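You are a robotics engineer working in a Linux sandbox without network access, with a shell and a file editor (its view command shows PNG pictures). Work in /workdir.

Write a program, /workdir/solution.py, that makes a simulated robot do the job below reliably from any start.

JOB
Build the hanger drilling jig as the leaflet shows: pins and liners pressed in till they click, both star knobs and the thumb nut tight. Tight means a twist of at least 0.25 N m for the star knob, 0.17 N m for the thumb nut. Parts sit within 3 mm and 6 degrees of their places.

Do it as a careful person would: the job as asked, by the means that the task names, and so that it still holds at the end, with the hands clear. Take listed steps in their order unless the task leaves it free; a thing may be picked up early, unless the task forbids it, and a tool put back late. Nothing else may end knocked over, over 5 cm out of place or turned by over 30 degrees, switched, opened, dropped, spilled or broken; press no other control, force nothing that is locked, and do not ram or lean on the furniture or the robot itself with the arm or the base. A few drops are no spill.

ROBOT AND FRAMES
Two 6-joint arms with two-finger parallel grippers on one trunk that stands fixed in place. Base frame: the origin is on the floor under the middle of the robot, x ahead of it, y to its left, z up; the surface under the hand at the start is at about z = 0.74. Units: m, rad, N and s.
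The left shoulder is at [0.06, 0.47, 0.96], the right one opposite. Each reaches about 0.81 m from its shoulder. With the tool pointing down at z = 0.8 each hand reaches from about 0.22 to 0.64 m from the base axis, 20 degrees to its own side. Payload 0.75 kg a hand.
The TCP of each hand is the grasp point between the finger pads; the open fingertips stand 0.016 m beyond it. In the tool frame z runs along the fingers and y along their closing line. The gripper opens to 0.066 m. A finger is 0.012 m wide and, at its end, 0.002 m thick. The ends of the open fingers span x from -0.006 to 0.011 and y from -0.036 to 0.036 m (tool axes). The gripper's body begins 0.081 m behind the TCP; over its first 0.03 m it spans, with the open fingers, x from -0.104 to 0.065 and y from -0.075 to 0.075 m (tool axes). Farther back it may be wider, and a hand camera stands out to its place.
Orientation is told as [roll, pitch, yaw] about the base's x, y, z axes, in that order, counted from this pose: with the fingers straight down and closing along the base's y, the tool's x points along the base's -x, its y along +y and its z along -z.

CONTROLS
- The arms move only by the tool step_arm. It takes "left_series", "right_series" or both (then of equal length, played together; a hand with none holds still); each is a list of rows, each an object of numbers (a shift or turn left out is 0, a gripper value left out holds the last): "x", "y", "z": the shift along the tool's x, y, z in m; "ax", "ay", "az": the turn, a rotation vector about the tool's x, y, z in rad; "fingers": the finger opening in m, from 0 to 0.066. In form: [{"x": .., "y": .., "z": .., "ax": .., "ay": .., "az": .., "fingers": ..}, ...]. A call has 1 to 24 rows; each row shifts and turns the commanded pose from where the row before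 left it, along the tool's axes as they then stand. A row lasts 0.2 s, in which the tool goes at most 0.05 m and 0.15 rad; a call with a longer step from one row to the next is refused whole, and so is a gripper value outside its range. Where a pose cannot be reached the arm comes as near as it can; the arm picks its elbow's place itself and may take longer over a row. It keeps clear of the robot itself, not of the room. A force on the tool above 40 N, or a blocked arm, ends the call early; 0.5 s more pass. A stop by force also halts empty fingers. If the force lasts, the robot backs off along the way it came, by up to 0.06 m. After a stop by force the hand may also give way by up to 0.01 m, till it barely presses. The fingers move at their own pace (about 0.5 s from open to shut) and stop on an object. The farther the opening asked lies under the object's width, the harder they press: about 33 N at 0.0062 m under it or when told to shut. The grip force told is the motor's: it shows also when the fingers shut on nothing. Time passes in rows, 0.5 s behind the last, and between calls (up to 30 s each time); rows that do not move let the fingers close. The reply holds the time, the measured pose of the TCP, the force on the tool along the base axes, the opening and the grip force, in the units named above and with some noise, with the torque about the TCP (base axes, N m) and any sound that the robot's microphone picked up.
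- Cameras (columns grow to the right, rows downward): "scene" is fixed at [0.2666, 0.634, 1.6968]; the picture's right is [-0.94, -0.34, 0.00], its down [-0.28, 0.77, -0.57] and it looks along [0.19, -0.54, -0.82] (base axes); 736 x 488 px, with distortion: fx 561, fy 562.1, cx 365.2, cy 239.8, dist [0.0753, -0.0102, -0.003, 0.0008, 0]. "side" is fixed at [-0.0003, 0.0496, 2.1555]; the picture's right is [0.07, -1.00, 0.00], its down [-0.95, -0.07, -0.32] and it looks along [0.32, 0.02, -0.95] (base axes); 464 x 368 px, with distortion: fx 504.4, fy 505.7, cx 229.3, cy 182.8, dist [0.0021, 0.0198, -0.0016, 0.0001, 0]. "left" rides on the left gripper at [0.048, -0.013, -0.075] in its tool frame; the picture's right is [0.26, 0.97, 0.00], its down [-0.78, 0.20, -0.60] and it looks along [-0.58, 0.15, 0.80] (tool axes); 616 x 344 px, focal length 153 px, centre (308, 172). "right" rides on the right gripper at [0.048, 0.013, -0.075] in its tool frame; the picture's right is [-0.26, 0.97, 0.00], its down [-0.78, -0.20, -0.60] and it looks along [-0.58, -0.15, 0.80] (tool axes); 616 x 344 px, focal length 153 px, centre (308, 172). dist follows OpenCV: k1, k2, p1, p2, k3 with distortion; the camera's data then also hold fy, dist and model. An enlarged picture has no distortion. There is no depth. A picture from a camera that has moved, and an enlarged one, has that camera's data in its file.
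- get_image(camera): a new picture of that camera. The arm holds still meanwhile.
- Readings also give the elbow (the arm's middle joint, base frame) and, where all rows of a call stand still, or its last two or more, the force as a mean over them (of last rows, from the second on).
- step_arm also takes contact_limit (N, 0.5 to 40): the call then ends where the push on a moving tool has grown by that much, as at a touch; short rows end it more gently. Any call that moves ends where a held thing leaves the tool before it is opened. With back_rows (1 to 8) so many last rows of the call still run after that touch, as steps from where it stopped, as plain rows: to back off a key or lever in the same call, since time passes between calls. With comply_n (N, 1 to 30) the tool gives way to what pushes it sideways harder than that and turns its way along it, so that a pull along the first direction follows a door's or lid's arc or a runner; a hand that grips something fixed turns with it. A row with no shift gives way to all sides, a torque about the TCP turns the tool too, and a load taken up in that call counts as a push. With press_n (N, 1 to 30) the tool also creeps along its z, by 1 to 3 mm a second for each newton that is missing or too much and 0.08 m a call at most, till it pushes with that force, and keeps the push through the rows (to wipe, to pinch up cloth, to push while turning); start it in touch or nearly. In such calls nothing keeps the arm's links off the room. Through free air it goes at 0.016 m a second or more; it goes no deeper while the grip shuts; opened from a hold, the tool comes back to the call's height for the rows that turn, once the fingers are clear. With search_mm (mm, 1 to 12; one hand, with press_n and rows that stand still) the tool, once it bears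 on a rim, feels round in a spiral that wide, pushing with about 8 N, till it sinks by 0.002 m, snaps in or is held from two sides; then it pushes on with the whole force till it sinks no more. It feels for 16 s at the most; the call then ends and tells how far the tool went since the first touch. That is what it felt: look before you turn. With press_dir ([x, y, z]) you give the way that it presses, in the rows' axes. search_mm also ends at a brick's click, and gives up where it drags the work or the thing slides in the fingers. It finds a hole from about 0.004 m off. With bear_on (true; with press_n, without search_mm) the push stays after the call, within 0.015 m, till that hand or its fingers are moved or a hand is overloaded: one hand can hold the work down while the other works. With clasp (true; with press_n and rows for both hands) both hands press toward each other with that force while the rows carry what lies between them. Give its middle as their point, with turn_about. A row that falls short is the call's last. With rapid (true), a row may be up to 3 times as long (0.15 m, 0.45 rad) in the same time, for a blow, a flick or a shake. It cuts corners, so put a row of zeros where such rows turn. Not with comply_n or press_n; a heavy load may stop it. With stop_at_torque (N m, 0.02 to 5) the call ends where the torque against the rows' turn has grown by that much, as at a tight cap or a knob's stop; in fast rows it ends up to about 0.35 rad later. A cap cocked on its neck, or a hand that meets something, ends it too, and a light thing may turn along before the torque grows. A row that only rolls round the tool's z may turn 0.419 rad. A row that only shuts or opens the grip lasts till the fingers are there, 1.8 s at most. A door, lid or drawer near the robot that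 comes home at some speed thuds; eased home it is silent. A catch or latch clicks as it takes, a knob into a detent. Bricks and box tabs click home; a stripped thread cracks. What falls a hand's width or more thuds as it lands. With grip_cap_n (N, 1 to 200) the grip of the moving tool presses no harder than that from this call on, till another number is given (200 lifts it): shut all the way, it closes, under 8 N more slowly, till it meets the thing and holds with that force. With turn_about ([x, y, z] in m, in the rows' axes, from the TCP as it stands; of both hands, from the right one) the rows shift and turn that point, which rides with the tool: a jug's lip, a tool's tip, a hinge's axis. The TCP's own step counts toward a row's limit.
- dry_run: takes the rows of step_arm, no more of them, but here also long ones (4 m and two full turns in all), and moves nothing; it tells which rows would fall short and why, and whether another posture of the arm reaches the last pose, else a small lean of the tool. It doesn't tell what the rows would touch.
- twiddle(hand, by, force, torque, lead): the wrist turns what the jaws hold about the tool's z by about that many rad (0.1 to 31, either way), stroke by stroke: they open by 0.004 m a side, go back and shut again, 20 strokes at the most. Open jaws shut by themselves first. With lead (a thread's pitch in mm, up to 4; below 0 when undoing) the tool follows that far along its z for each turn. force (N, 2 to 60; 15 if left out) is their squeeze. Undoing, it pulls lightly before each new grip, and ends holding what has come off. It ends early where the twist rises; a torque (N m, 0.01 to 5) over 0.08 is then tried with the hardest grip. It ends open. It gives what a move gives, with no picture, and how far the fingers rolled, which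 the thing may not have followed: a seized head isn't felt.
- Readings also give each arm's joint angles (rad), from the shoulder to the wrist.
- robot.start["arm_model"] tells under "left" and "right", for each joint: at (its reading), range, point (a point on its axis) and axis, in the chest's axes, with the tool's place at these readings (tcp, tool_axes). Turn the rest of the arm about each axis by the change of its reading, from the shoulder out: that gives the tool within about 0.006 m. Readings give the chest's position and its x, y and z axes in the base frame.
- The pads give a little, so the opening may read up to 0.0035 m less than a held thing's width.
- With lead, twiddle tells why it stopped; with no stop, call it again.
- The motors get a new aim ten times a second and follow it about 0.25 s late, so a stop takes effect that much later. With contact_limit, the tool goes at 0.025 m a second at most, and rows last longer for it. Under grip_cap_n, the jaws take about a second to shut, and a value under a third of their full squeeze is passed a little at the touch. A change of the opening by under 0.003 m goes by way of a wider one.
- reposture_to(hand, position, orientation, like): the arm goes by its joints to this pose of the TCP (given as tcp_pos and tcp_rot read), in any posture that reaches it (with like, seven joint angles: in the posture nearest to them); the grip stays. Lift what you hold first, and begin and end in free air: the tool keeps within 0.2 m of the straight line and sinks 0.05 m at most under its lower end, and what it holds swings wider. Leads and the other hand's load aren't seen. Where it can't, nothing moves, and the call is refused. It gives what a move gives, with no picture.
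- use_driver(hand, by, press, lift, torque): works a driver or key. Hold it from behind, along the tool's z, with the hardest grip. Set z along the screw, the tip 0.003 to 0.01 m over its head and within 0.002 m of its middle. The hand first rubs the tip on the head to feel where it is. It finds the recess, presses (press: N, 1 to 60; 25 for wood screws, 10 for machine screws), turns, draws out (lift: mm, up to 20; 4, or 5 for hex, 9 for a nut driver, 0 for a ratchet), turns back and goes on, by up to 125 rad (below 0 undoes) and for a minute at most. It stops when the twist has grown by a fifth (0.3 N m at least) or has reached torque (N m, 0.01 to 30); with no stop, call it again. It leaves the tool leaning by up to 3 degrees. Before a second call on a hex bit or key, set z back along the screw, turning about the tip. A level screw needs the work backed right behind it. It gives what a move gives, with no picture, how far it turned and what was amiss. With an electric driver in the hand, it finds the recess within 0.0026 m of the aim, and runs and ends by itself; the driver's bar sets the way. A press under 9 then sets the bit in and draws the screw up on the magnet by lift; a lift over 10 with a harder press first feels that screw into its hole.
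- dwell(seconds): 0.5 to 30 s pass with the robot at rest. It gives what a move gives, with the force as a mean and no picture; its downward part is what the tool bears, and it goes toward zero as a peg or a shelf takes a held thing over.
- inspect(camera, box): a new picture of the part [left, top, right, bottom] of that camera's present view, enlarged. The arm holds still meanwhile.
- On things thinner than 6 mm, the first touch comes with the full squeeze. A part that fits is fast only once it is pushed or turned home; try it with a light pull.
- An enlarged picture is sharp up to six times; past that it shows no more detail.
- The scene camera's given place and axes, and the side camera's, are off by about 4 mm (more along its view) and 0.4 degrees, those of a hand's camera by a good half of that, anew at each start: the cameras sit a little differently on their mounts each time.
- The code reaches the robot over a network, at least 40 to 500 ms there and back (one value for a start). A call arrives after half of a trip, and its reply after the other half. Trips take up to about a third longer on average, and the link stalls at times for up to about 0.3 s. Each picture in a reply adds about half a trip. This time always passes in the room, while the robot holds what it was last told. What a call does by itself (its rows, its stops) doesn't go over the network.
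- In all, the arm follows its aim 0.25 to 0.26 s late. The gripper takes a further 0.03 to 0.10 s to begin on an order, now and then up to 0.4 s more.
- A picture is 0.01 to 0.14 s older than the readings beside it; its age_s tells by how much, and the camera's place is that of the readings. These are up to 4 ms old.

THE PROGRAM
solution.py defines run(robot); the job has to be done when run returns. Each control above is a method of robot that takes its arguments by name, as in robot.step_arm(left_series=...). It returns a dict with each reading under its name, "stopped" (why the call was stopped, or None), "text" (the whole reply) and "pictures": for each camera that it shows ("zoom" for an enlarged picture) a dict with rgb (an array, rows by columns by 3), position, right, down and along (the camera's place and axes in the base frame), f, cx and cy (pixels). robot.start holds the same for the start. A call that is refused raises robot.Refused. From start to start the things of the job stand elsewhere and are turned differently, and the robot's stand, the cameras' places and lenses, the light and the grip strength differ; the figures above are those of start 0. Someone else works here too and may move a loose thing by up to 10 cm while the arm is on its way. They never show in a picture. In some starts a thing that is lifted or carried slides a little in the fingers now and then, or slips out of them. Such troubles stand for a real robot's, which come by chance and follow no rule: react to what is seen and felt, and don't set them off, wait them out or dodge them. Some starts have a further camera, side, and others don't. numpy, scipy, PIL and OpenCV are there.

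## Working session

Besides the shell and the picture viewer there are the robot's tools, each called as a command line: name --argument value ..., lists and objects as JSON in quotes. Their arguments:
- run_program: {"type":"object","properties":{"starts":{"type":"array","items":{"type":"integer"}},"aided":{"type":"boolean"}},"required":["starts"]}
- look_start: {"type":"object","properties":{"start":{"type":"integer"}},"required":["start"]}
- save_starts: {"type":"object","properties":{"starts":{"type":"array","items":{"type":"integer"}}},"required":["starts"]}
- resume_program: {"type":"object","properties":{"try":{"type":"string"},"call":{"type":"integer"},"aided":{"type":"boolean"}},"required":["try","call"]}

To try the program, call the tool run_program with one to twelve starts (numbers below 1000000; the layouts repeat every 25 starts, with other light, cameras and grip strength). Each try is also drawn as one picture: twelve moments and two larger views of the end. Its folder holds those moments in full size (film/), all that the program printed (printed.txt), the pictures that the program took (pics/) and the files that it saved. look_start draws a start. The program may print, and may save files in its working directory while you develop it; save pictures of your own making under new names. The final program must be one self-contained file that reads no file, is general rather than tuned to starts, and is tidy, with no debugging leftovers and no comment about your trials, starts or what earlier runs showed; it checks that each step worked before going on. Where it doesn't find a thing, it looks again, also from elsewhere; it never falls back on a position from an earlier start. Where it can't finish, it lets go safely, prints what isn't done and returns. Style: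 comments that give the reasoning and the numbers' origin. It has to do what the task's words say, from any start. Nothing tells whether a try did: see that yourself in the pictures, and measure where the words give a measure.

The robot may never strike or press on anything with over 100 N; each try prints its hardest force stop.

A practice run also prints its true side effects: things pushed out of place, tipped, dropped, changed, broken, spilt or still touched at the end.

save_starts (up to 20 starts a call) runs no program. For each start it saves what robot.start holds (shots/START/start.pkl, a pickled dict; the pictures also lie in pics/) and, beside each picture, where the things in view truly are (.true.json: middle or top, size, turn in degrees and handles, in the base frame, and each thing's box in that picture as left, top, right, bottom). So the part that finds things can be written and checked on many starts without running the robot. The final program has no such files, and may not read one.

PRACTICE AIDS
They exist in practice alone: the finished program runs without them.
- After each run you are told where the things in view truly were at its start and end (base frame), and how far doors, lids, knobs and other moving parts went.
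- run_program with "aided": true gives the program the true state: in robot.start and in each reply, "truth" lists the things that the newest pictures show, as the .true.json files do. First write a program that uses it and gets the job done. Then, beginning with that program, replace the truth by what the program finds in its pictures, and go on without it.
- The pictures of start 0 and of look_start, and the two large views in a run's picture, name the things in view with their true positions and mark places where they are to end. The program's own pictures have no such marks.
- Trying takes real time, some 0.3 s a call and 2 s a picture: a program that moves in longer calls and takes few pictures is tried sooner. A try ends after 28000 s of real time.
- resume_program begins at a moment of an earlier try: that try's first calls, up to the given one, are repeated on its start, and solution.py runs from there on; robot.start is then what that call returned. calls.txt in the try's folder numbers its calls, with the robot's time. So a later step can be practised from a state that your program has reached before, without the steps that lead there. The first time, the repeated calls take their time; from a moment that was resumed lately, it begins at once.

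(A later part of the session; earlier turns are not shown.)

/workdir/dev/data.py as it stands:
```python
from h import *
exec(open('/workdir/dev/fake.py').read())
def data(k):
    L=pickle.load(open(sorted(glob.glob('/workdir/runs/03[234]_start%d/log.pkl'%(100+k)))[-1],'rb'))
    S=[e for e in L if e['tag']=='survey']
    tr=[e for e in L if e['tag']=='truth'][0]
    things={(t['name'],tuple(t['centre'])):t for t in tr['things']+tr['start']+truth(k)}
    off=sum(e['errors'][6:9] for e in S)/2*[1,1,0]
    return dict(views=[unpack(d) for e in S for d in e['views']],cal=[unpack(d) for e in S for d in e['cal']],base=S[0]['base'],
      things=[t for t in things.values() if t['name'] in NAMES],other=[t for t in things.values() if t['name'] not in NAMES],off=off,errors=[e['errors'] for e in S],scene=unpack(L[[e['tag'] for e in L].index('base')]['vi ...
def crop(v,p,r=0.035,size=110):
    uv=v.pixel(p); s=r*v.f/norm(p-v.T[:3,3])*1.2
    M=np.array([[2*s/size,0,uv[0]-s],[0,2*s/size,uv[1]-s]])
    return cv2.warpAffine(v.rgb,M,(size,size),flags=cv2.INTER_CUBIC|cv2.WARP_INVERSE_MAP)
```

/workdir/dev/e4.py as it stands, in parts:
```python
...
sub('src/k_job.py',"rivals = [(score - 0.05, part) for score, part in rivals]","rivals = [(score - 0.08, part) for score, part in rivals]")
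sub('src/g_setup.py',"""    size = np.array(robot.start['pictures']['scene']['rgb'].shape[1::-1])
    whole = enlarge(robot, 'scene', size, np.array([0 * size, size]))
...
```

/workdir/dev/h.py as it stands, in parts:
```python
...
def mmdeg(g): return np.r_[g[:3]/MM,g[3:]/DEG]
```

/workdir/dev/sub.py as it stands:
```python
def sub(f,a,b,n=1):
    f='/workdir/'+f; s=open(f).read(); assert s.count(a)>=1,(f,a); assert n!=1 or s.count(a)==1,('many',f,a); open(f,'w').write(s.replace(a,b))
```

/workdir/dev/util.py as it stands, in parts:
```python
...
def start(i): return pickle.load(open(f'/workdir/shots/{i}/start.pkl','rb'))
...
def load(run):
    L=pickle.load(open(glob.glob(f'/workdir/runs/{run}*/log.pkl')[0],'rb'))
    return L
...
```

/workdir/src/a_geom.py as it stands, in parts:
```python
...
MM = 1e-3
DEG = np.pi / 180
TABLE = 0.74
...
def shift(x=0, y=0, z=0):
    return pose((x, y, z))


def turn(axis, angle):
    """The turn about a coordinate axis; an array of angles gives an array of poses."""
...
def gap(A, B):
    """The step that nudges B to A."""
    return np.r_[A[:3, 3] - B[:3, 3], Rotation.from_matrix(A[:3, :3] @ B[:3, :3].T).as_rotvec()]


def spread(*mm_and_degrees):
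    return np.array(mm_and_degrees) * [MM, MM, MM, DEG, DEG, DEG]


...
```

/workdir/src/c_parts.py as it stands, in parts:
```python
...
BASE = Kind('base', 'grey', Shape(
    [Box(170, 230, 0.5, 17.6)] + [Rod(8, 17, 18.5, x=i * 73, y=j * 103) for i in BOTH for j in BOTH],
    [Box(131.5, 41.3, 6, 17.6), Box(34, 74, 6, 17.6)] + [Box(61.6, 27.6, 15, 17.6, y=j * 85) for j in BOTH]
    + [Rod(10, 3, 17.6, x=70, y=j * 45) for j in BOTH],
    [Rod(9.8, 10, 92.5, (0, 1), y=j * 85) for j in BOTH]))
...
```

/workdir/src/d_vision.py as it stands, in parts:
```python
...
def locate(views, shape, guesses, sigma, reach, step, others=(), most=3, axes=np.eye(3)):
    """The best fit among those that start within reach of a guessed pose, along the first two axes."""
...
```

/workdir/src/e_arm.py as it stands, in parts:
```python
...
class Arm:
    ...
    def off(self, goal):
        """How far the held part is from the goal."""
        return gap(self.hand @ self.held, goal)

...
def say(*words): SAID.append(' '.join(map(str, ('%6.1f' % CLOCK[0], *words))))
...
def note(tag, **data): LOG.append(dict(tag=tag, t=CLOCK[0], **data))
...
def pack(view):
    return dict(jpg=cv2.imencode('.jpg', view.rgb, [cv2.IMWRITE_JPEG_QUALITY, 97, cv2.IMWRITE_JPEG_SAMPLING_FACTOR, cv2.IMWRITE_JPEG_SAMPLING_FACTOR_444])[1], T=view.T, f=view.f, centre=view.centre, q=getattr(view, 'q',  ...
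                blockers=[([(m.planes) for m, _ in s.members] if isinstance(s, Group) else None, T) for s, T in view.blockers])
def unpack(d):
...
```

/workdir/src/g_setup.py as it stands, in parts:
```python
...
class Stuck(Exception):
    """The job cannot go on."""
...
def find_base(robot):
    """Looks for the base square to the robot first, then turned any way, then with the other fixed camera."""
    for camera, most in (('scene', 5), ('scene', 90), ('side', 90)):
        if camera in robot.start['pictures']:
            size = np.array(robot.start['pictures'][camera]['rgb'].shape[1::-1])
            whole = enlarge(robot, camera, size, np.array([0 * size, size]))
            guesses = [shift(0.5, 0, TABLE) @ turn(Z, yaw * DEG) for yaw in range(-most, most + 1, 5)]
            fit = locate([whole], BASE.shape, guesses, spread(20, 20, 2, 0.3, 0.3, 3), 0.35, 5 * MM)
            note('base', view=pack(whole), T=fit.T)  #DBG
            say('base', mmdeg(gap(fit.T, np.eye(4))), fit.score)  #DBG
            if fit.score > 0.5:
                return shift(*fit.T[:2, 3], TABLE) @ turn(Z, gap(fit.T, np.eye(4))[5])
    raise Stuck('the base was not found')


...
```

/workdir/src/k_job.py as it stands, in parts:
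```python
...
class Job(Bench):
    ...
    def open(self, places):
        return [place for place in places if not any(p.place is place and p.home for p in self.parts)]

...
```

```bash
cd /workdir; cat /tmp/bash_jobs.1000/9e8f36645a00/rc; tail -n 5 dev/o1.txt dev/o2.txt | cut -c1-200; cat dev/off.py; ls runs | tail -30; grep -h " base " runs/*/say.txt | awk '{print $NF}' | sort | head -5; grep -l "base .* 0\.[45]" runs/*/say.txt
```

```text
==> dev/o1.txt <==
5 16 2 35 ['b nut', 'liner', 'liner', 'p pin']
6 16 2 58 ['liner', 'b nut', 'liner', 'shing', 'p pin', 'p pin']
7 16 2 34 ['b nut', 'liner', 'liner']
8 16 2 40 ['liner', 'liner', 'b nut', 'p pin', 'p pin']
9 16 2 36 ['liner', 'liner', 'b nut', 'p pin', 'p pin']

==> dev/o2.txt <==
11 16 2 238 ['plate', 'liner', 'asher', 'FALSE b nut[ 650. -236.  748.]', 'r bar', 'shing', 'b nut', 'FALSE p pin[ 359. -534.  748.]', 'p pin', 'p pin', ' knob']
12 15 2 216 ['liner', 'b nut', 'liner', 'FALSE p pin[ 678. -481.  757.]', 'FALSE p pin[ 721. -480.  746.]', 'FALSE p pin[708. 182. 759.]', 'FALSE p pin[ 577. -155.  760.]', 'FALSE p pin[710. 164. 758.
13 16 2 41 ['b nut', 'liner', 'liner', 'p pin', 'p pin']
14 16 2 29 ['liner', 'liner', 'b nut']
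15 16 2 34 ['liner', 'b nut', 'p pin', 'p pin', 'liner']
from data import *
import time,types
SKIP_PRESS=lambda *a:False
truly=lambda *a:None
def bench(k,cache=True):
    d=data(k)
    r=types.SimpleNamespace(start=start(k)); r.start.setdefault('stopped',None); r.start.setdefault('text','')
    job=Job(r); V=[]
    for a,arm in enumerate(job.arms):
        arm.errors=d['errors'][a]; arm.tone=table_tone(d['views'][10*a:10*a+10])
        V+=[paint(v,arm.tone) for v in d['views'][10*a:10*a+10]+d['cal'][8*a:8*a+8]]
    base=Part(BASE,d['base']); job.fixtures.append(base); job.explained.add(base.skin)
    f='/workdir/dev/found%d.pkl'%k
    if cache and os.path.exists(f):
        job.overview=Volume(V)
        for n,T in pickle.load(open(f,'rb')): job.admit(Part([x for x in KINDS+[RACK] if x.name==n][0],T))
        return job,d
    looks=[]
    def identify(p):
        for t in d['things']:
            if NAMES[t['name']] is p.kind and norm(np.array(t['centre'])+d['off']-p.middle)<.012 and abs(np.degrees(np.arccos(np.clip(p.T[2,2],-1,1)))-t['tilt'])<15: looks.append(p.kind.name[-5:]); return p
        looks.append('FALSE '+p.kind.name[-5:]+str(np.rint(p.middle*1e3)))
        for t in d['things']:
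            if NAMES[t['name']].colour==p.kind.colour and norm(np.array(t['centre'])+d['off']-p.middle)<.012 and job.missing(NAMES[t['name']]) and t['tilt']<3: return Part(NAMES[t['name']],shift(*d['off'])@true_pose(t))
    job.identify=identify; t0=time.time(); job.take_stock(V)
    print(k,len(job.parts),len(job.fixtures),round(time.time()-t0),looks,flush=True)
    pickle.dump([(p.kind.name,p.T) for p in job.fixtures[1:]+job.parts],open(f,'wb'))
    return job,d
if __name__=='__main__':
    for k in map(int,sys.argv[1:]): bench(k,False)
033_start109
033_start111
033_start112
033_start113
033_start115
034_start102
034_start110
034_start114
034_start116
034_start117
034_start118
034_start119
035_start200
035_start201
035_start202
035_start204
035_start205
035_start206
035_start207
035_start208
035_start209
035_start210
035_start212
035_start214
036_start225
036_start227
036_start235
036_start239
036_start242
036_start243
0.6647421674511044
0.7283533163793655
0.7667301931501237
0.7716498805939841
0.7760878739390342
runs/036_start227/say.txtcat: /tmp/bash_jobs.1000/9e8f36645a00/rc: No such file or directory
```

```bash
cd /workdir; grep -h "base" runs/*/say.txt | grep -v holder | cut -c1-120 | sort -k9 | awk '{print}' | head -60; ps aux | grep -c "off.py"; ps aux --sort=-rss | head -5 | cut -c1-200
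```

```text
   4.2 base [520.5  17.  740.4  -0.1  -0.2  -0.2] 0.6647421674511044
   5.2 base [521.2 110.8 745.6  -0.2  -0.1  -0.6] 0.7283533163793655
   5.0 base [515.6  71.  742.1   0.3   0.2   0.1] 0.7667301931501237
   4.7 base [523.7  82.8 738.7   0.   -0.3  -0.1] 0.7716498805939841
   4.5 base [571.4 118.2 744.5  -0.1   0.1   0.1] 0.7760878739390342
   5.5 base [520.1  67.  740.1   0.3  -0.1  -0.3] 0.7816884255240456
   5.2 base [511.8  69.3 738.7  -0.2  -0.1  -0.1] 0.7911063910853031
   4.6 base [578.   73.6 739.   -0.2  -0.2  -0.3] 0.8172309559738786
   4.8 base [519.  -32.2 743.1  -0.   -0.1  -0.4] 0.8240086766239015
   5.0 base [533.7  64.2 741.5  -0.2  -0.3  -0.3] 0.8307323113969103
   5.2 base [517.9 176.8 735.3   0.7   0.1   0.1] 0.8310551576280115
   5.0 base [518.3  74.7 740.6   0.4   0.    0. ] 0.8182916913184737
2
USER       PID %CPU %MEM    VSZ   RSS TTY      STAT START   TIME COMMAND
root         1  0.4  0.3  67016 14592 ?        S<Ll Dec22   2:24 /process_api --firecracker-init --addr 0.0.0.0:2024 --max-ws-buffer-size 32768 --block-local-connections --log-vsock-port 5002 --contro
agent    20067  0.0  0.1   7112  4180 ?        R    08:28   0:00 ps aux --sort=-rss
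```

```bash
cd /workdir; grep -H "base" runs/*/printed.txt runs/*/say.txt 2>/dev/null | grep -E " 0\.[345][0-9]*$" | cut -c1-200 | head; sleep 45; tail -n 4 dev/o2.txt | cut -c1-250; cat dev/x11.py dev/fake.py
```

```text
runs/033_start101/printed.txt:   5.0 base [516.6 167.7 738.6   0.1   0.2  -0.5] 0.5043557821377194
runs/034_start116/printed.txt:   5.2 base [521.2  72.8 740.8   0.2   0.   -0.2] 0.4946497768493038
14 16 2 29 ['liner', 'liner', 'b nut']
15 16 2 34 ['liner', 'b nut', 'p pin', 'p pin', 'liner']
16 16 2 62 ['liner', 'b nut', 'liner', 'shing']
17 16 2 28 ['liner', 'b nut', 'liner', 'p pin', ' knob']
def truly(arm, kind, goal, fresh=False):
    if fresh and arm.robot.start.get('truth'): arm.robot.get_image(camera=arm.name)
    th = [t for t in arm.robot.last.get('truth', []) if NAMES.get(t['name']) is kind]
    if th:
        t = min(th, key=lambda t: norm(np.array(t['centre']) - goal[:3, 3])); say('   truth', t['centre'], t['yaw'], t['tilt'])
class Spy:
    def __init__(self, robot): self.robot, self.start, self.Refused, self.last, self.n = robot, robot.start, robot.Refused, {}, 0
    def __getattr__(self, name):
        def call(**kw):
            self.n += 1
            r = getattr(self.robot, name)(**kw)
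            if r.get('truth'): self.last = r; note('truth', things=r['truth'])
            return r
        return call
_run = run
def run(robot):
    try: _run(Spy(robot))
    finally: dump()
NAMES = {'stop pin': PIN, 'thick washer': WASHER, 'brass liner': LINER, 'drill bushing': BUSHING, 'thumb nut': NUT,
         'star knob': KNOB, 'keeper bar': KEEPER, 'riser block': RISER, 'backing strip': STRIP, 'guide plate': PLATE}
def true_pose(t, yaw=None):
    k = NAMES[t['name']]
    yaw = t['yaw'] + 90 * (k.ways == 2) - 90 * (k.ways == 5) if yaw is None else yaw
    return pose(t['centre']) @ turn(Z, yaw * DEG) @ turn(Y, t['tilt'] * DEG) @ shift(*-k.middle)
```

```bash
cd /workdir; grep -h "misfit" runs/03[3-6]*/printed.txt runs/03[3-6]*/say.txt 2>/dev/null | awk '{print $3,$4}' | sort | uniq -c | tr '\n' ';'; echo; grep -h "pick " runs/03[5-6]*/say.txt | awk '{print $NF}' | sort -n | head -12 | tr '\n' ' '; echo;  grep -h "CHECK" runs/03[5-6]*/say.txt | awk '{print $(NF-1)}' | sort -n | head -12 | tr '\n' ' '; echo; grep -h "holder" runs/03[5-6]*/say.txt | awk '{print $(NF-1)}' | sort -n | head -12 | tr '\n' ' '
```

```text
      1 0.30 8;      3 0.34 8;      3 0.35 8;      1 0.36 8;      1 0.37 8;      1 0.40 8;      2 0.41 8;      1 0.42 8;      2 0.43 8;      1 0.44 8;      1 0.45 8;      2 0.46 8;      1 0.48 8;      1 0.49 8;      2 0.52 8;      2 0.53 8;      2 0.55 8;      1 0.58 8;      1 0.59 8;      1 0.64 8;      2 0.65 8;      1 0.67 8;      1 0.71 8;      2 0.73 8;      1 0.74 8;      1 0.92 8;      1 [ -5.5;      1 [ -6.2;      1 [ 0.9;      1 [ 10.9;      2 [ 11.;      1 [ 13.2;      1 [ 14.5;      1 [ 15.2;      1 [ 18.;      1 [ 18.6;      1 [ 20.9;      1 [ 4.;      1 [ 6.6;      1 [ 8.8;      1 [-10. 0.3;      1 [-10.6 0.6;      1 [-10.7 6.2;      1 [-11.9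 2.1;      1 [-12.4 -2.1;      1 [-12.5 -1.1;      1 [-12.7 2.4;      1 [-13.1 0.4;      1 [-9.3 -3.4;
0.11 0.52 0.53 0.55 0.55 0.58 0.58 0.59 0.60 0.60 0.61 0.62 
0.59 0.60 0.64 0.66 0.66 0.66 0.67 0.68 0.68 0.68 0.68 0.69 
0.00 0.12 0.66 0.66 0.66 0.66 0.67 0.67 0.68 0.68 0.68 0.68 
```

```bash
cd /workdir; python3 - <<'E'
import sys; sys.path.insert(0,'dev')
from sub import sub
sub('src/g_setup.py','''    """Looks for the base square to the robot first, then turned any way, then with the other fixed camera."""
    for camera, most in (('scene', 5), ('scene', 90), ('side', 90)):
        if camera in robot.start['pictures']:
''','''    """Looks for the base square to the robot first, then turned any way, then with the other fixed camera."""
    fits = []
    for camera, most in (('scene', 5), ('scene', 90), ('side', 90)):
        if camera in robot.start['pictures'] and not any(fit.score > 0.6 for fit in fits):
''')
sub('src/g_setup.py','''            fit = locate([whole], BASE.shape, guesses, spread(20, 20, 2, 0.3, 0.3, 3), 0.35, 5 * MM)
            note('base', view=pack(whole), T=fit.T)  #DBG
            say('base', mmdeg(gap(fit.T, np.eye(4))), fit.score)  #DBG
            if fit.score > 0.5:
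                return shift(*fit.T[:2, 3], TABLE) @ turn(Z, gap(fit.T, np.eye(4))[5])
    raise Stuck('the base was not found')
''','''            fits.append(locate([whole], BASE.shape, guesses, spread(20, 20, 2, 0.3, 0.3, 3), 0.35, 5 * MM))
            note('base', view=pack(whole), T=fits[-1].T)  #DBG
            say('base', mmdeg(gap(fits[-1].T, np.eye(4))), fits[-1].score)  #DBG
    fit = max(fits, key=lambda fit: fit.score)
    if fit.score < 0.35:
        raise Stuck('the base was not found')
    return shift(*fit.T[:2, 3], TABLE) @ turn(Z, gap(fit.T, np.eye(4))[5])
''')
E
cat dev/build.py; cd dev; cat > t_base2.py <<'E'
from data import *
import glob
from h import load
for run in ['033_start101','034_start116','036_start227']:
    L=pickle.load(open('../runs/%s/log.pkl'%run,'rb'))
    b=[l for l in L if l['tag']=='base'][0]
    whole=unpack(b['view'])
    for most in (5,90):
        t=time.time()
        guesses = [shift(0.5, 0, TABLE) @ turn(Z, yaw * DEG) for yaw in range(-most, most + 1, 5)]
        f=locate([whole], BASE.shape, guesses, spread(20, 20, 2, 0.3, 0.3, 3), 0.35, 5 * MM)
        print(run,most,mmdeg(gap(f.T,np.eye(4))),f.score,f.count,time.time()-t)
E
cd ..; python3 dev/build.py dev/fake.py dev/x11.py; cd dev; OMP_NUM_THREADS=1 python3 t_base2.py; tail -n 3 o2.txt | cut -c1-200
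```

```text
import sys,glob,re
def text(extra=(),debug=True,upto='z'):
    s=''.join(open(f).read() for f in sorted(glob.glob('/workdir/src/[a-y]_*.py')) if f.split('/')[-1][0]<=upto)
    s+=''.join('\n'+open(f).read() for f in extra)
    if not debug:
        s=re.sub(r'(?ms)^[ ]*#DBG\{\n.*?^[ ]*#DBG\}\n','',s)
        s=''.join(l for l in s.splitlines(True) if '#DBG' not in l)
    return s
if __name__=='__main__':
    a=sys.argv[1:]
    s=text([x for x in a if x!='final'],'final' not in a)
    compile(s,'solution.py','exec'); open('/workdir/solution.py','w').write(s); print(len(s.splitlines()),'lines')
2120 lines
033_start101 5 [516.8  167.37 738.51   0.1    0.37  -0.69] 0.5329546667684697 1719 1.5002448558807373
033_start101 90 [516.8  167.37 738.51   0.1    0.37  -0.69] 0.5329546667684697 1719 12.924354076385498
034_start116 5 [522.02  71.57 739.59   0.26  -0.02  -0.37] 0.5185111558257646 1718 1.4603629112243652
034_start116 90 [522.02  71.57 739.59   0.26  -0.02  -0.37] 0.5185111558257646 1718 13.0879385471344
036_start227 5 [518.32  74.66 740.63   0.37   0.05   0.02] 0.8178329931222252 1741 1.5540904998779297
036_start227 90 [518.32  74.66 740.63   0.37   0.05   0.02] 0.8178329931222252 1741 12.899010419845581
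17 16 2 28 ['liner', 'b nut', 'liner', 'p pin', ' knob']
18 16 2 29 ['liner', 'liner', 'b nut', 'p pin']
19 16 2 31 ['liner', 'liner', 'b nut', 'p pin']
```

```bash
cd /workdir; sed -i 's/not any(fit.score > 0.6 for fit in fits)/not any(fit.score > 0.45 for fit in fits)/' src/g_setup.py; python3 dev/build.py dev/fake.py dev/x11.py
```

```text
2120 lines
```

run_program --starts '[250,254,255,258,261,262]' --aided true

```text
start 250: the program ran to its end; ended at 1547 s after 965 calls; force stops 0; side effects: none; picture: runs/037_start250/film.png
truly, at the start (base frame, m): backing strip middle [0.374, 0.149, 0.746], turned 105.0 degrees; guide plate middle [0.585, 0.393, 0.758], turned 172.0 degrees; riser block middle [0.379, 0.369, 0.764], turned -1.0 degrees; thick washer middle [0.341, -0.191, 0.744], turned -39.0 degrees; drill bushing middle [0.685, -0.151, 0.756], turned -58.0 degrees; riser block middle [0.449, 0.238, 0.764], turned -5.0 degrees; thick washer middle [0.471, 0.107, 0.744], turned -178.0 degrees; drill bushing middle [0.553, -0.25, 0.758], turned 35.0 degrees; keeper bar middle [0.521, -0.019, 0.751], turned 94.0 degrees; stop pin middle [0.686, 0.212, 0.76], turned 21.0 degrees; star knob middle [0.399, -0.116, 0.754], turned 56.0 degrees; brass liner middle [0.427, -0.03, 0.75], turned -120.0 degrees; stop pin middle [0.492, -0.205, 0.76], turned 67.0 degrees; star knob middle [0.348, -0.05, 0.754], turned -97.0 degrees; brass liner middle [0.613, -0.19, 0.75], turned -50.0 degrees; thumb nut middle [0.409, 0.038, 0.749], turned -148.0 degrees
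truly, at the end (base frame, m): backing strip middle [0.57, 0.12, 0.752], turned 90.0 degrees; guide plate middle [0.571, 0.119, 0.822], turned 90.0 degrees; riser block middle [0.57, 0.204, 0.779], turned 90.0 degrees; thick washer middle [0.57, 0.035, 0.82], turned 15.0 degrees; drill bushing middle [0.616, 0.12, 0.824], turned 138.0 degrees; riser block middle [0.57, 0.035, 0.779], turned 90.0 degrees; thick washer middle [0.57, 0.205, 0.82], turned -131.0 degrees; drill bushing middle [0.526, 0.12, 0.824], turned 176.0 degrees; keeper bar middle [0.57, 0.12, 0.824], turned 91.0 degrees; stop pin middle [0.64, 0.165, 0.766], turned 61.0 degrees; star knob middle [0.571, 0.036, 0.838], turned 148.0 degrees; brass liner middle [0.616, 0.119, 0.814], turned -68.0 degrees; stop pin middle [0.64, 0.075, 0.766], turned -33.0 degrees; star knob middle [0.571, 0.205, 0.838], turned 98.0 degrees; brass liner middle [0.526, 0.119, 0.814], turned -51.0 degrees; thumb nut middle [0.571, 0.119, 0.843], turned 125.0 degrees
Trying again: the stop pin is not seen in its place.
Trying again: the stop pin is not where it was.
Trying again: the star knob sits badly in the fingers.
Trying again: the bushing slipped out.
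Trying again: the bushing slipped out.
The jig is built.
sim 1547 real 2198

start 254: the program ran to its end; ended at 1585 s after 899 calls; force stops 0; side effects: none; picture: runs/037_start254/film.png
truly, at the start (base frame, m): backing strip middle [0.348, 0.108, 0.746], turned -35.0 degrees; guide plate middle [0.533, 0.348, 0.758], turned 123.0 degrees; riser block middle [0.334, 0.244, 0.764], turned -170.0 degrees; thick washer middle [0.566, -0.282, 0.744], turned -26.0 degrees; drill bushing middle [0.677, -0.217, 0.758], turned 98.0 degrees; riser block middle [0.325, 0.377, 0.764], turned -36.0 degrees; thick washer middle [0.389, -0.19, 0.744], turned 105.0 degrees; drill bushing middle [0.609, -0.088, 0.758], turned 82.0 degrees; keeper bar middle [0.335, -0.115, 0.751], turned 69.0 degrees; stop pin middle [0.496, -0.082, 0.748], turned 0.0 degrees; star knob middle [0.3, -0.179, 0.754], turned 16.0 degrees; brass liner middle [0.622, 0.095, 0.75], turned 3.0 degrees; stop pin middle [0.595, -0.233, 0.76], turned -86.0 degrees; star knob middle [0.297, -0.265, 0.754], turned 161.0 degrees; brass liner middle [0.357, -0.259, 0.75], turned -70.0 degrees; thumb nut middle [0.434, -0.25, 0.749], turned -111.0 degrees
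truly, at the end (base frame, m): backing strip middle [0.52, 0.07, 0.752], turned 90.0 degrees; guide plate middle [0.52, 0.07, 0.822], turned 90.0 degrees; riser block middle [0.52, -0.015, 0.779], turned 90.0 degrees; thick washer middle [0.52, -0.015, 0.82], turned 0.0 degrees; drill bushing middle [0.475, 0.07, 0.824], turned 126.0 degrees; riser block middle [0.519, 0.155, 0.779], turned -90.0 degrees; thick washer middle [0.521, 0.155, 0.82], turned 105.0 degrees; drill bushing middle [0.564, 0.07, 0.824], turned -157.0 degrees; keeper bar middle [0.52, 0.07, 0.824], turned 92.0 degrees; stop pin middle [0.59, 0.114, 0.766], turned 137.0 degrees; star knob middle [0.52, 0.156, 0.838], turned 161.0 degrees; brass liner middle [0.565, 0.07, 0.814], turned -111.0 degrees; stop pin middle [0.59, 0.025, 0.766], turned 15.0 degrees; star knob middle [0.52, -0.016, 0.838], turned 3.0 degrees; brass liner middle [0.475, 0.07, 0.814], turned -5.0 degrees; thumb nut middle [0.52, 0.07, 0.843], turned -174.0 degrees
Trying again: the stop pin is not where it was.
Trying again: the stop pin is not where it was.
Trying again: the guide plate slipped out.
The jig is built.
sim 1584 real 2271

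start 255: the program ran to its end; ended at 1442 s after 858 calls; force stops 3, the hardest at 40 N; side effects: none; picture: runs/037_start255/film.png
truly, at the start (base frame, m): backing strip middle [0.325, 0.023, 0.746], turned 122.0 degrees; guide plate middle [0.515, 0.215, 0.758], turned 2.0 degrees; riser block middle [0.343, 0.264, 0.764], turned -147.0 degrees; thick washer middle [0.657, -0.321, 0.744], turned -49.0 degrees; drill bushing middle [0.381, -0.086, 0.758], turned -161.0 degrees; riser block middle [0.344, 0.182, 0.764], turned 109.0 degrees; thick washer middle [0.656, -0.14, 0.744], turned 76.0 degrees; drill bushing middle [0.464, -0.16, 0.758], turned -77.0 degrees; keeper bar middle [0.331, -0.374, 0.751], turned 72.0 degrees; stop pin middle [0.518, -0.292, 0.772], turned 32.0 degrees; star knob middle [0.301, -0.208, 0.754], turned 180.0 degrees; brass liner middle [0.354, -0.144, 0.75], turned 164.0 degrees; stop pin middle [0.293, -0.313, 0.76], turned -131.0 degrees; star knob middle [0.436, -0.385, 0.754], turned -2.0 degrees; brass liner middle [0.622, -0.05, 0.75], turned 18.0 degrees; thumb nut middle [0.393, -0.305, 0.749], turned 123.0 degrees
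truly, at the end (base frame, m): backing strip middle [0.52, -0.03, 0.752], turned 90.0 degrees; guide plate middle [0.521, -0.03, 0.822], turned -90.0 degrees; riser block middle [0.52, 0.055, 0.779], turned 90.0 degrees; thick washer middle [0.52, -0.115, 0.82], turned -55.0 degrees; drill bushing middle [0.566, -0.03, 0.824], turned 135.0 degrees; riser block middle [0.52, -0.115, 0.779], turned 90.0 degrees; thick washer middle [0.52, 0.056, 0.82], turned 52.0 degrees; drill bushing middle [0.476, -0.03, 0.824], turned -79.0 degrees; keeper bar middle [0.52, -0.03, 0.824], turned 90.0 degrees; stop pin middle [0.59, 0.015, 0.766], turned 4.0 degrees; star knob middle [0.52, 0.054, 0.838], turned 22.0 degrees; brass liner middle [0.476, -0.03, 0.814], turned -115.0 degrees; stop pin middle [0.589, -0.075, 0.766], turned 66.0 degrees; star knob middle [0.519, -0.114, 0.838], turned -122.0 degrees; brass liner middle [0.566, -0.031, 0.814], turned -25.0 degrees; thumb nut middle [0.521, -0.03, 0.843], turned -112.0 degrees
Trying again: the guide plate would not go in.
Trying again: the left arm was stopped (stopped (left hand): the force on the tool passed its limit at 40 N (the readings are from after the stop); the commanded pose is now the measured one).
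Trying again: the left arm was stopped (stopped (left hand): the force on the tool passed its limit at 40 N (the readings are from after the stop); the commanded pose is now the measured one).
Trying again: the left arm was stopped (stopped (left hand): the force on the tool passed its limit at 40 N (the readings are from after the stop); the commanded pose is now the measured one).
Trying again: the thumb nut slipped out.
Trying again: the thumb nut is not where it was.
The jig is built.
sim 1442 real 1999

start 258: the program ran to its end; ended at 1288 s after 844 calls; force stops 0; side effects: none; picture: runs/037_start258/film.png
truly, at the start (base frame, m): backing strip middle [0.311, 0.166, 0.746], turned 23.0 degrees; guide plate middle [0.529, 0.213, 0.758], turned -24.0 degrees; riser block middle [0.501, 0.351, 0.764], turned -80.0 degrees; thick washer middle [0.518, -0.344, 0.744], turned -49.0 degrees; drill bushing middle [0.59, -0.338, 0.758], turned 174.0 degrees; riser block middle [0.316, 0.332, 0.764], turned -156.0 degrees; thick washer middle [0.289, -0.146, 0.744], turned 174.0 degrees; drill bushing middle [0.31, -0.261, 0.758], turned -100.0 degrees; keeper bar middle [0.356, -0.026, 0.751], turned -173.0 degrees; stop pin middle [0.491, 0.011, 0.766], turned -176.0 degrees; star knob middle [0.415, -0.32, 0.754], turned 124.0 degrees; brass liner middle [0.603, -0.282, 0.75], turned -94.0 degrees; stop pin middle [0.421, 0.032, 0.76], turned -64.0 degrees; star knob middle [0.706, -0.309, 0.754], turned -150.0 degrees; brass liner middle [0.439, -0.111, 0.75], turned -43.0 degrees; thumb nut middle [0.39, -0.138, 0.749], turned 15.0 degrees
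truly, at the end (base frame, m): backing strip middle [0.52, 0.02, 0.752], turned -90.0 degrees; guide plate middle [0.52, 0.019, 0.822], turned -90.0 degrees; riser block middle [0.52, 0.105, 0.779], turned -90.0 degrees; thick washer middle [0.52, -0.065, 0.82], turned 40.0 degrees; drill bushing middle [0.476, 0.02, 0.824], turned -90.0 degrees; riser block middle [0.52, -0.065, 0.779], turned -90.0 degrees; thick washer middle [0.52, 0.105, 0.82], turned -179.0 degrees; drill bushing middle [0.566, 0.02, 0.824], turned -20.0 degrees; keeper bar middle [0.521, 0.02, 0.824], turned -89.0 degrees; stop pin middle [0.59, -0.025, 0.766], turned 165.0 degrees; star knob middle [0.519, -0.066, 0.838], turned -59.0 degrees; brass liner middle [0.475, 0.019, 0.814], turned -151.0 degrees; stop pin middle [0.59, 0.064, 0.767], turned -140.0 degrees; star knob middle [0.52, 0.104, 0.838], turned 24.0 degrees; brass liner middle [0.565, 0.019, 0.814], turned -63.0 degrees; thumb nut middle [0.52, 0.019, 0.843], turned 2.0 degrees
The jig is built.
sim 1288 real 1878

start 261: the program ran to its end; ended at 1821 s after 1050 calls; force stops 0; side effects: none; picture: runs/037_start261/film.png
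truly, at the start (base frame, m): backing strip middle [0.353, 0.198, 0.746], turned -30.0 degrees; guide plate middle [0.536, 0.286, 0.758], turned 88.0 degrees; riser block middle [0.29, 0.383, 0.764], turned -145.0 degrees; thick washer middle [0.368, -0.157, 0.744], turned -27.0 degrees; drill bushing middle [0.411, 0.085, 0.758], turned 41.0 degrees; riser block middle [0.41, 0.329, 0.764], turned -75.0 degrees; thick washer middle [0.406, -0.236, 0.744], turned 169.0 degrees; drill bushing middle [0.305, -0.146, 0.758], turned -151.0 degrees; keeper bar middle [0.334, 0.008, 0.751], turned 158.0 degrees; stop pin middle [0.58, -0.064, 0.76], turned 162.0 degrees; star knob middle [0.385, -0.102, 0.754], turned 0.0 degrees; brass liner middle [0.651, -0.247, 0.75], turned 108.0 degrees; stop pin middle [0.374, -0.221, 0.748], turned 62.0 degrees; star knob middle [0.327, -0.228, 0.754], turned -37.0 degrees; brass liner middle [0.442, -0.08, 0.75], turned 134.0 degrees; thumb nut middle [0.514, -0.251, 0.749], turned 25.0 degrees
truly, at the end (base frame, m): backing strip middle [0.52, 0.069, 0.752], turned 90.0 degrees; guide plate middle [0.519, 0.07, 0.822], turned 90.0 degrees; riser block middle [0.52, 0.155, 0.779], turned -90.0 degrees; thick washer middle [0.52, 0.155, 0.82], turned 0.0 degrees; drill bushing middle [0.411, 0.085, 0.758], turned 41.0 degrees; riser block middle [0.519, -0.015, 0.779], turned 90.0 degrees; thick washer middle [0.52, -0.014, 0.82], turned 98.0 degrees; drill bushing middle [0.305, -0.146, 0.758], turned -151.0 degrees; keeper bar middle [0.334, 0.008, 0.751], turned 158.0 degrees; stop pin middle [0.589, 0.116, 0.766], turned -137.0 degrees; star knob middle [0.5, 0.064, 0.833], turned 46.0 degrees; brass liner middle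 [0.651, -0.247, 0.75], turned 108.0 degrees; stop pin middle [0.59, 0.025, 0.766], turned -169.0 degrees; star knob middle [0.327, -0.228, 0.754], turned -37.0 degrees; brass liner middle [0.442, -0.08, 0.75], turned 134.0 degrees; thumb nut middle [0.514, -0.251, 0.749], turned 25.0 degrees
Trying again: the washer is not where it was.
Trying again: the star knob slipped out.
Giving up: not found: star knob.
Not done: star knob, star knob, liner, liner, bushing, bushing, keeper bar, thumb nut.
sim 1821 real 2476

start 262: the program ran to its end; ended at 1223 s after 788 calls; force stops 0; side effects: none; picture: runs/037_start262/film.png
truly, at the start (base frame, m): backing strip middle [0.331, 0.081, 0.746], turned -24.0 degrees; guide plate middle [0.521, 0.201, 0.758], turned 49.0 degrees; riser block middle [0.352, 0.227, 0.764], turned -6.0 degrees; thick washer middle [0.428, -0.227, 0.744], turned -178.0 degrees; drill bushing middle [0.722, -0.269, 0.758], turned 24.0 degrees; riser block middle [0.366, -0.17, 0.764], turned 35.0 degrees; thick washer middle [0.276, -0.102, 0.744], turned 133.0 degrees; drill bushing middle [0.294, -0.214, 0.758], turned 4.0 degrees; keeper bar middle [0.349, -0.281, 0.751], turned 101.0 degrees; stop pin middle [0.576, -0.154, 0.759], turned -103.0 degrees; star knob middle [0.414, -0.012, 0.754], turned -95.0 degrees; brass liner middle [0.36, -0.052, 0.75], turned 94.0 degrees; stop pin middle [0.489, -0.35, 0.76], turned -14.0 degrees; star knob middle [0.533, -0.43, 0.754], turned -110.0 degrees; brass liner middle [0.42, -0.369, 0.75], turned -11.0 degrees; thumb nut middle [0.616, -0.407, 0.749], turned 9.0 degrees
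truly, at the end (base frame, m): backing strip middle [0.52, -0.03, 0.752], turned -90.0 degrees; guide plate middle [0.521, -0.031, 0.822], turned 90.0 degrees; riser block middle [0.519, 0.055, 0.779], turned 90.0 degrees; thick washer middle [0.52, -0.115, 0.82], turned -78.0 degrees; drill bushing middle [0.476, -0.03, 0.824], turned 23.0 degrees; riser block middle [0.52, -0.115, 0.779], turned -90.0 degrees; thick washer middle [0.52, 0.055, 0.82], turned -93.0 degrees; drill bushing middle [0.566, -0.031, 0.824], turned -73.0 degrees; keeper bar middle [0.52, -0.031, 0.824], turned -90.0 degrees; stop pin middle [0.59, 0.015, 0.766], turned -152.0 degrees; star knob middle [0.519, 0.054, 0.838], turned -53.0 degrees; brass liner middle [0.566, -0.031, 0.814], turned 18.0 degrees; stop pin middle [0.59, -0.075, 0.766], turned -105.0 degrees; star knob middle [0.52, -0.116, 0.838], turned 20.0 degrees; brass liner middle [0.476, -0.031, 0.814], turned 106.0 degrees; thumb nut middle [0.632, -0.285, 0.749], turned -47.0 degrees
Trying again: the star knob slipped out.
Trying again: the thumb nut slipped out.
Giving up: no way was found to bring the thumb nut to its place.
Not done: thumb nut.
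sim 1222 real 1870
```

```bash
cd /workdir; grep -n "MISHAP" runs/037_start255/say.txt; awk '$1>=480 && $1<=800' runs/037_start255/say.txt | grep -n "plate" | head
```

```text
125: 580.4 MISHAP the guide plate would not go in
127: 583.6 MISHAP the left arm was stopped (stopped (left hand): the force on the tool passed its limit at 40 N (the readings are from after the stop); the commanded pose is now the measured one)
129: 586.9 MISHAP the left arm was stopped (stopped (left hand): the force on the tool passed its limit at 40 N (the readings are from after the stop); the commanded pose is now the measured one)
131: 590.4 MISHAP the left arm was stopped (stopped (left hand): the force on the tool passed its limit at 40 N (the readings are from after the stop); the commanded pose is now the measured one)
337:1201.6 MISHAP the thumb nut slipped out
349:1277.5 MISHAP the thumb nut is not where it was
5: 487.5 MOVE guide plate left cost 5.3 
6: 494.7 pick guide plate left lean 30 q [ 0.7  0.7  1.4 -0.5  1.1  1.9] seen [-0.1 -0.5 -0.5  0.  -0.  -0.1] 0.82
31: 580.4 MISHAP the guide plate would not go in
38: 632.2 identify  plate [392. 167. 757.]  plate 1.0:0.85
39: 632.2 MOVE guide plate left cost 4.2 
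40: 656.6 pick guide plate left lean 30 q [ 0.5  0.5  1.9  0.8  0.7 -1.7] seen [ 0.2 -0.1 -0.1 -0.   0.   0.2] 0.85
```

View /workdir/runs/037_start261/film.png

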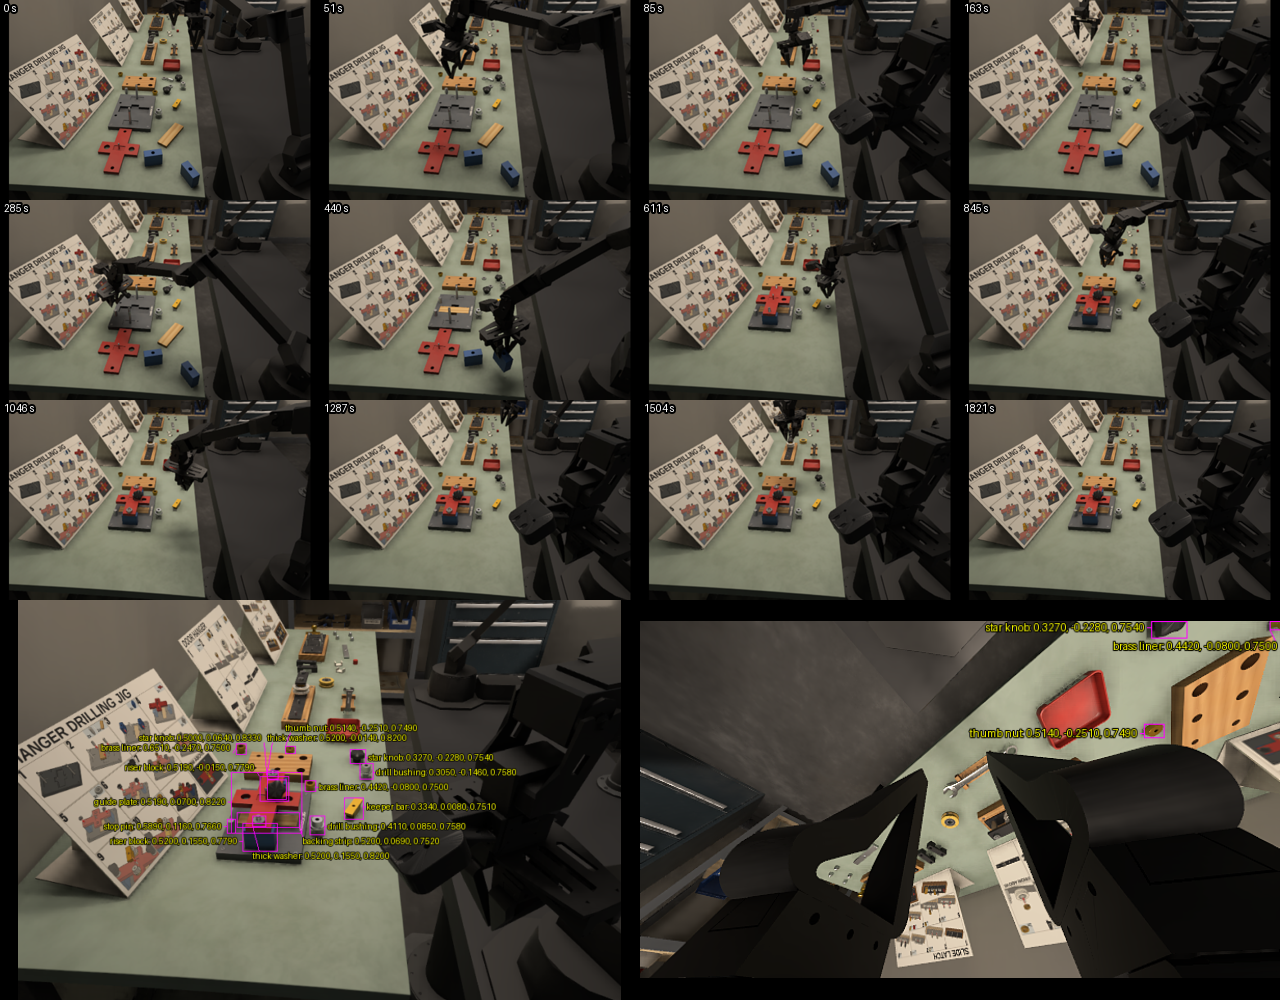

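```bash
cd /workdir; sed -n 97,134p runs/037_start255/say.txt | cut -c1-190; echo; grep -n "MISHAP" runs/037_start261/say.txt;  awk '$1>=690' runs/037_start261/say.txt | cut -c1-170 | head -60
```

```text
 487.5   CHECK [ 0.1 -0.3 -0.3 -0.  -0.4 -0.6] 0.89 224
 487.5    truth [0.52, -0.115, 0.779] 90.0 0
 487.5 MOVE guide plate left cost 5.3 
 494.7 pick guide plate left lean 30 q [ 0.7  0.7  1.4 -0.5  1.1  1.9] seen [-0.1 -0.5 -0.5  0.  -0.  -0.1] 0.82
 500.9   gripped 5.4 27.3 off [-0.7 -0.4 -0.4 -0.2  0.1  0.1]
 502.2   place cost 1.0
 507.9   held [ 0.5 -0.2 -0.2 -0.1 -0.3 -0.4] 0.81 396 or [ 0.5 -0.2 -0.1 -0.1 -0.2 -0.4] 0.81 opening 5.4
 507.9   holder [-0.3  0.1 -0.3  0.  -0.   0.1] 0.88 74
 512.2     peck [0. 0.] from [-0.4 -0.8 31.7] [ 3.1 -3.6 29.1 -1.1 -0.7  0. ] F [ 6.8 -7.4  6. ] M [2.3 1.3 0. ] w 5.4
 512.2    truth [0.523, -0.034, 0.851] -89.0 0
 518.0     peck [0.2 0.5] from [ 0.5  0.5 30.6] [ 2.8 -2.7 29.2 -1.  -0.7 -0. ] F [-0.8  2.3  4.9] M [ 1.7  2.2 -0.1] w 5.4
 518.0    truth [0.523, -0.033, 0.851] -90.0 0
 524.1     peck [-0.8  0.5] from [ 0.1 -0.7 32.7] [ 2.2 -2.8 29.3 -1.1 -0.7  0.1] F [ 2.3 -3.6  4.6] M [2.2 2.2 0.2] w 5.4
 524.1    truth [0.522, -0.033, 0.851] -90.0 0
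 529.9     peck [-0.8  0.8] from [-0.9  0.7 29.6] [ 2.6 -1.1 29.  -0.8 -0.9 -0.1] F [ 8.9 -6.8  8.7] M [ 1.9  3.3 -1.2] w 5.4
 532.4   held [ 0.6 -0.1 -0.5 -0.3  1.3 -0.4] 0.82 397 or [ 0.6 -0.1 -0.5 -0.3  1.3 -0.4] 0.82 opening 5.4
 532.4   holder [-0.5 -0.3  0.1 -0.  -0.   0. ] 0.86 62
 537.8     peck [0.  1.5] from [-0.5  0.8 32. ] [ 1.8 -1.9 29.1 -1.  -0.5  0.2] F [ 1.6 -1.7  4.1] M [1.7 2.8 0.8] w 5.4
 542.2     peck [-1.8 -0.8] from [-2.2 -0.8 31. ] [ 0.6 -3.6 28.8 -1.  -0.8 -0.1] F [ 2.9 -3.2  3.9] M [2.1 2.  0.1] w 5.4
 547.1     peck [0.8 1.8] from [ 1.3  1.  33. ] [ 2.8 -2.4 28.8 -1.3 -0.6  0. ] F [ 3.5 -4.8  5. ] M [2.4 1.8 0.6] w 5.4
 552.7     peck [0. 2.] from [-0.5  2.  31.9] [ 2.9 -0.2 28.8 -0.8 -0.8  0. ] F [ 0.9 -0.9  6. ] M [ 2.4  1.8 -1.2] w 5.4
 555.3   held [ 0.5  0.  -0.1 -0.8  0.9 -1.6] 0.83 397 or [ 0.5  0.1 -0.1 -0.8  0.9 -1.6] 0.83 opening 5.4
 555.3   holder [-0.4 -0.3  0.1 -0.  -0.   0. ] 0.78 66
 561.9     peck [-2.   0.8] from [-1.8  0.8 31.6] [ 0.1 -3.  28.9 -1.2 -0.7  0.3] F [ 1.  -2.5  5.5] M [2.6 1.9 0.7] w 5.4
 568.1     peck [0.8 2.5] from [ 0.7  2.4 33.9] [ 2.8  0.1 28.8 -1.  -0.4  0.3] F [-0.7  0.4  5.2] M [2.  2.8 1.3] w 5.4
 573.0     peck [-2.   2.2] from [-1.3  1.8 32.4] [-1.  -0.7 28.9 -0.8 -0.6 -0.1] F [-8.9  9.1  3.9] M [2.1 2.2 0.1] w 5.4
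 577.9     peck [4.  0.2] from [ 4.4 -0.6 31.3] [ 6.1 -3.6 29.  -1.3 -0.7 -0.1] F [ 4.2 -4.1  5.4] M [1.8 2.6 0.6] w 5.4
 580.4   held [ 0.6  0.1 -0.1 -1.4  1.4 -1.8] 0.84 393 or [ 0.6  0.1 -0.1 -1.4  1.5 -1.8] 0.84 opening 5.4
 580.4 MISHAP the guide plate would not go in
 583.6    >> stopped (left hand): the force on the tool passed its limit at 40 N (the readings are from after the stop); the commanded pose is now the measured one ['stopped (left hand): the
 583.6 MISHAP the left arm was stopped (stopped (left hand): the force on the tool passed its limit at 40 N (the readings are from after the stop); the commanded pose is now the measured one
 586.9    >> stopped (left hand): the force on the tool passed its limit at 40 N (the readings are from after the stop); the commanded pose is now the measured one ['stopped (left hand): the
 586.9 MISHAP the left arm was stopped (stopped (left hand): the force on the tool passed its limit at 40 N (the readings are from after the stop); the commanded pose is now the measured one
 590.4    >> stopped (left hand): the force on the tool passed its limit at 40 N (the readings are from after the stop); the commanded pose is now the measured one ['stopped (left hand): the
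 590.4 MISHAP the left arm was stopped (stopped (left hand): the force on the tool passed its limit at 40 N (the readings are from after the stop); the commanded pose is now the measured one
 632.2 identify  plate [392. 167. 757.]  plate 1.0:0.85
 632.2 MOVE guide plate left cost 4.2 
 656.6 pick guide plate left lean 30 q [ 0.5  0.5  1.9  0.8  0.7 -1.7] seen [ 0.2 -0.1 -0.1 -0.   0.   0.2] 0.85

142: 655.7 MISHAP the washer is not where it was
164: 801.3 MISHAP the star knob slipped out
 701.9 identify washer [ 297. -126.  744.] washer 1.0:0.43 washer -0.0:0.38
 716.9 identify washer [386. -76. 744.] washer -0.0:0.65 washer 1.0:0.35
 731.9 identify washer [402. -87. 744.] washer -0.0:0.58 washer 0.9:0.39
 747.2 identify washer [ 365. -154.  744.] washer 1.0:0.79 washer -0.0:0.25
 747.2 MOVE washer right cost 5.7 
 755.7 pick washer right lean 30 q [ 0.6  0.4  2.   0.9  0.5 -1.6] seen [ 0.1 -0.6  0.1  0.  -0.  -0. ] 0.80
 761.8   gripped 23.8 22.8 off [-1.6 -0.7 -1.  -0.2  0.1  0.5]
 763.3   place cost 1.0
 769.6   centring [1.5 1.6]
 769.6   held [ 1.6 -0.  -0.4 -0.  -0.2  0. ] 0.90 149 or [ 1.9  0.1 -0.9  0.   0.2 -0. ] 0.91 opening 23.8
 769.6   holder [0.3 0.  0.2 0.  0.1 0. ] 0.83 190
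 775.9     peck [0. 0.] from [-0.8  0.4 19.2] [-1.2  0.5  7.3 -0.   0.   0.2] F [0.4 1.2 2.9] M [-1.6  1.  -0.2] w 23.8
 777.2     down [-0.8  0.7 -0.1 -0.  -0.1  0.2] F [-0.6  0.8  5.3] M [-1.7  1.3  0.2] w 23.8
 780.8   holder [ 0.3  0.1 -0.2 -0.   0.3  0.2] 0.68 231
 780.8   CHECK [-0.2  0.5  0.3 -0.6 -0.3  0. ] 0.78 177
 780.8    truth [0.52, -0.014, 0.82] 98.0 1
 780.8 MOVE star knob left cost 4.6 
 788.9 pick star knob left lean 25 q [ 1.   1.   0.9  0.1  0.8 -0.3] seen [ 0.7 -0.4  0.5 -0.  -0.1 -0.2] 0.60
 797.8   gripped 38.1 23.0 off [ 0.2  0.7 -0.6 -0.  -0.1 -0. ]
 799.4   place cost 0.7
 801.3 MISHAP the star knob slipped out
 834.0 identify r knob [576. -65. 754.] r knob 0.6:0.25 r knob 0.0:0.16
 853.8 identify r knob [555. -69. 758.] r knob 0.4:0.15 r knob 1.0:0.10
 898.1 identify r knob [702. 267. 758.] r knob 0.5:0.33 r knob 0.4:0.20
 913.7 identify r knob [267. 101. 759.] r knob 0.4:0.11 r knob -0.0:0.09
 928.5 identify r knob [696. 193. 756.] r knob 0.5:0.33 r knob 0.4:0.23
 943.3 identify r knob [578.  -9. 770.] r knob 0.6:0.23 r knob 0.1:0.17
 960.6 identify r knob [729. 414. 758.] r knob 0.5:0.09 r knob 0.4:0.07
 974.8 identify r knob [652. -25. 758.] r knob 0.7:0.28 r knob 0.4:0.15
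 991.1 identify r knob [306. 412. 758.] r knob 0.4:0.08 r knob -0.0:0.05
1007.2 identify r knob [350. 410. 759.] r knob 0.5:0.06 r knob 0.4:0.05
1023.0 identify r knob [329. 409. 759.] r knob 0.5:0.06 r knob 0.4:0.05
1038.2 identify r knob [649. -44. 758.] r knob 0.8:0.29 r knob 1.0:0.16
1055.3 identify r knob [269.  74. 761.] r knob 0.3:0.13 r knob -0.0:0.05
1071.1 identify r knob [245. 141. 758.] r knob 0.4:0.14 r knob 0.0:0.14
1086.0 identify r knob [664. 437. 760.] r knob 0.0:0.25 r knob 0.3:0.17
1102.3 identify r knob [682. 437. 758.] r knob -0.0:0.22 r knob 0.3:0.16
1117.4 identify r knob [695. 220. 759.] r knob 0.6:0.37 r knob 0.4:0.19
1135.3 identify r knob [ 297. -160.  754.] r knob 1.0:0.20 r knob -1.0:0.19
1151.7 identify r knob [738. 422. 753.] r knob 0.4:0.15 r knob -1.0:0.07
1165.9 identify r knob [716. 244. 757.] r knob 0.5:0.41 r knob 0.4:0.23
1180.8 identify r knob [702. 253. 756.] r knob 0.5:0.39 r knob 0.4:0.21
1197.7 identify r knob [644. -68. 758.] r knob 0.5:0.27 r knob 0.4:0.24
1215.0 identify r knob [700. 239. 758.] r knob 0.5:0.35 r knob 0.4:0.21
1229.6 identify r knob [703. 408. 749.] r knob 0.5:0.06 r knob 0.0:0.05
1245.2 identify r knob [432. 411. 758.] r knob -0.0:0.05 r knob 0.4:0.04
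1332.5 identify r knob [ 344. -535.  758.] r knob 0.4:0.40 r knob 0.0:0.28
1347.9 identify r knob [ 351. -521.  759.] r knob 0.4:0.37 r knob -0.0:0.29
1362.8 identify r knob [ 672. -508.  755.] r knob 0.4:0.38 r knob -0.0:0.30
1377.5 identify r knob [ 651. -508.  758.] r knob 0.4:0.33 r knob 0.0:0.26
1392.3 identify r knob [652. -49. 757.] r knob 0.3:0.31 r knob -0.0:0.21
1407.4 identify r knob [ 664. -495.  760.] r knob 0.4:0.39 r knob -0.1:0.35
1422.2 identify r knob [ 652. -478.  757.] r knob 0.4:0.34 r knob 0.0:0.25
1437.0 identify r knob [ 687. -348.  757.] r knob 0.4:0.29 r knob -0.0:0.27
1451.5 identify r knob [ 700. -360.  760.] r knob 0.0:0.36 r knob 0.4:0.26
1469.0 identify r knob [510. 195. 770.] r knob 0.5:0.21 r knob 0.1:0.21
1558.4 identify r knob [ 725. -349.  758.] r knob 0.0:0.27 r knob 0.3:0.27
1602.6 identify r knob [281. 423. 758.] r knob 0.4:0.14 r knob 0.0:0.12
1618.8 identify r knob [ 696. -350.  759.] r knob 0.4:0.30 r knob -0.0:0.22
1632.7 identify r knob [ 741. -348.  759.] r knob 0.0:0.26 r knob 0.3:0.26
```

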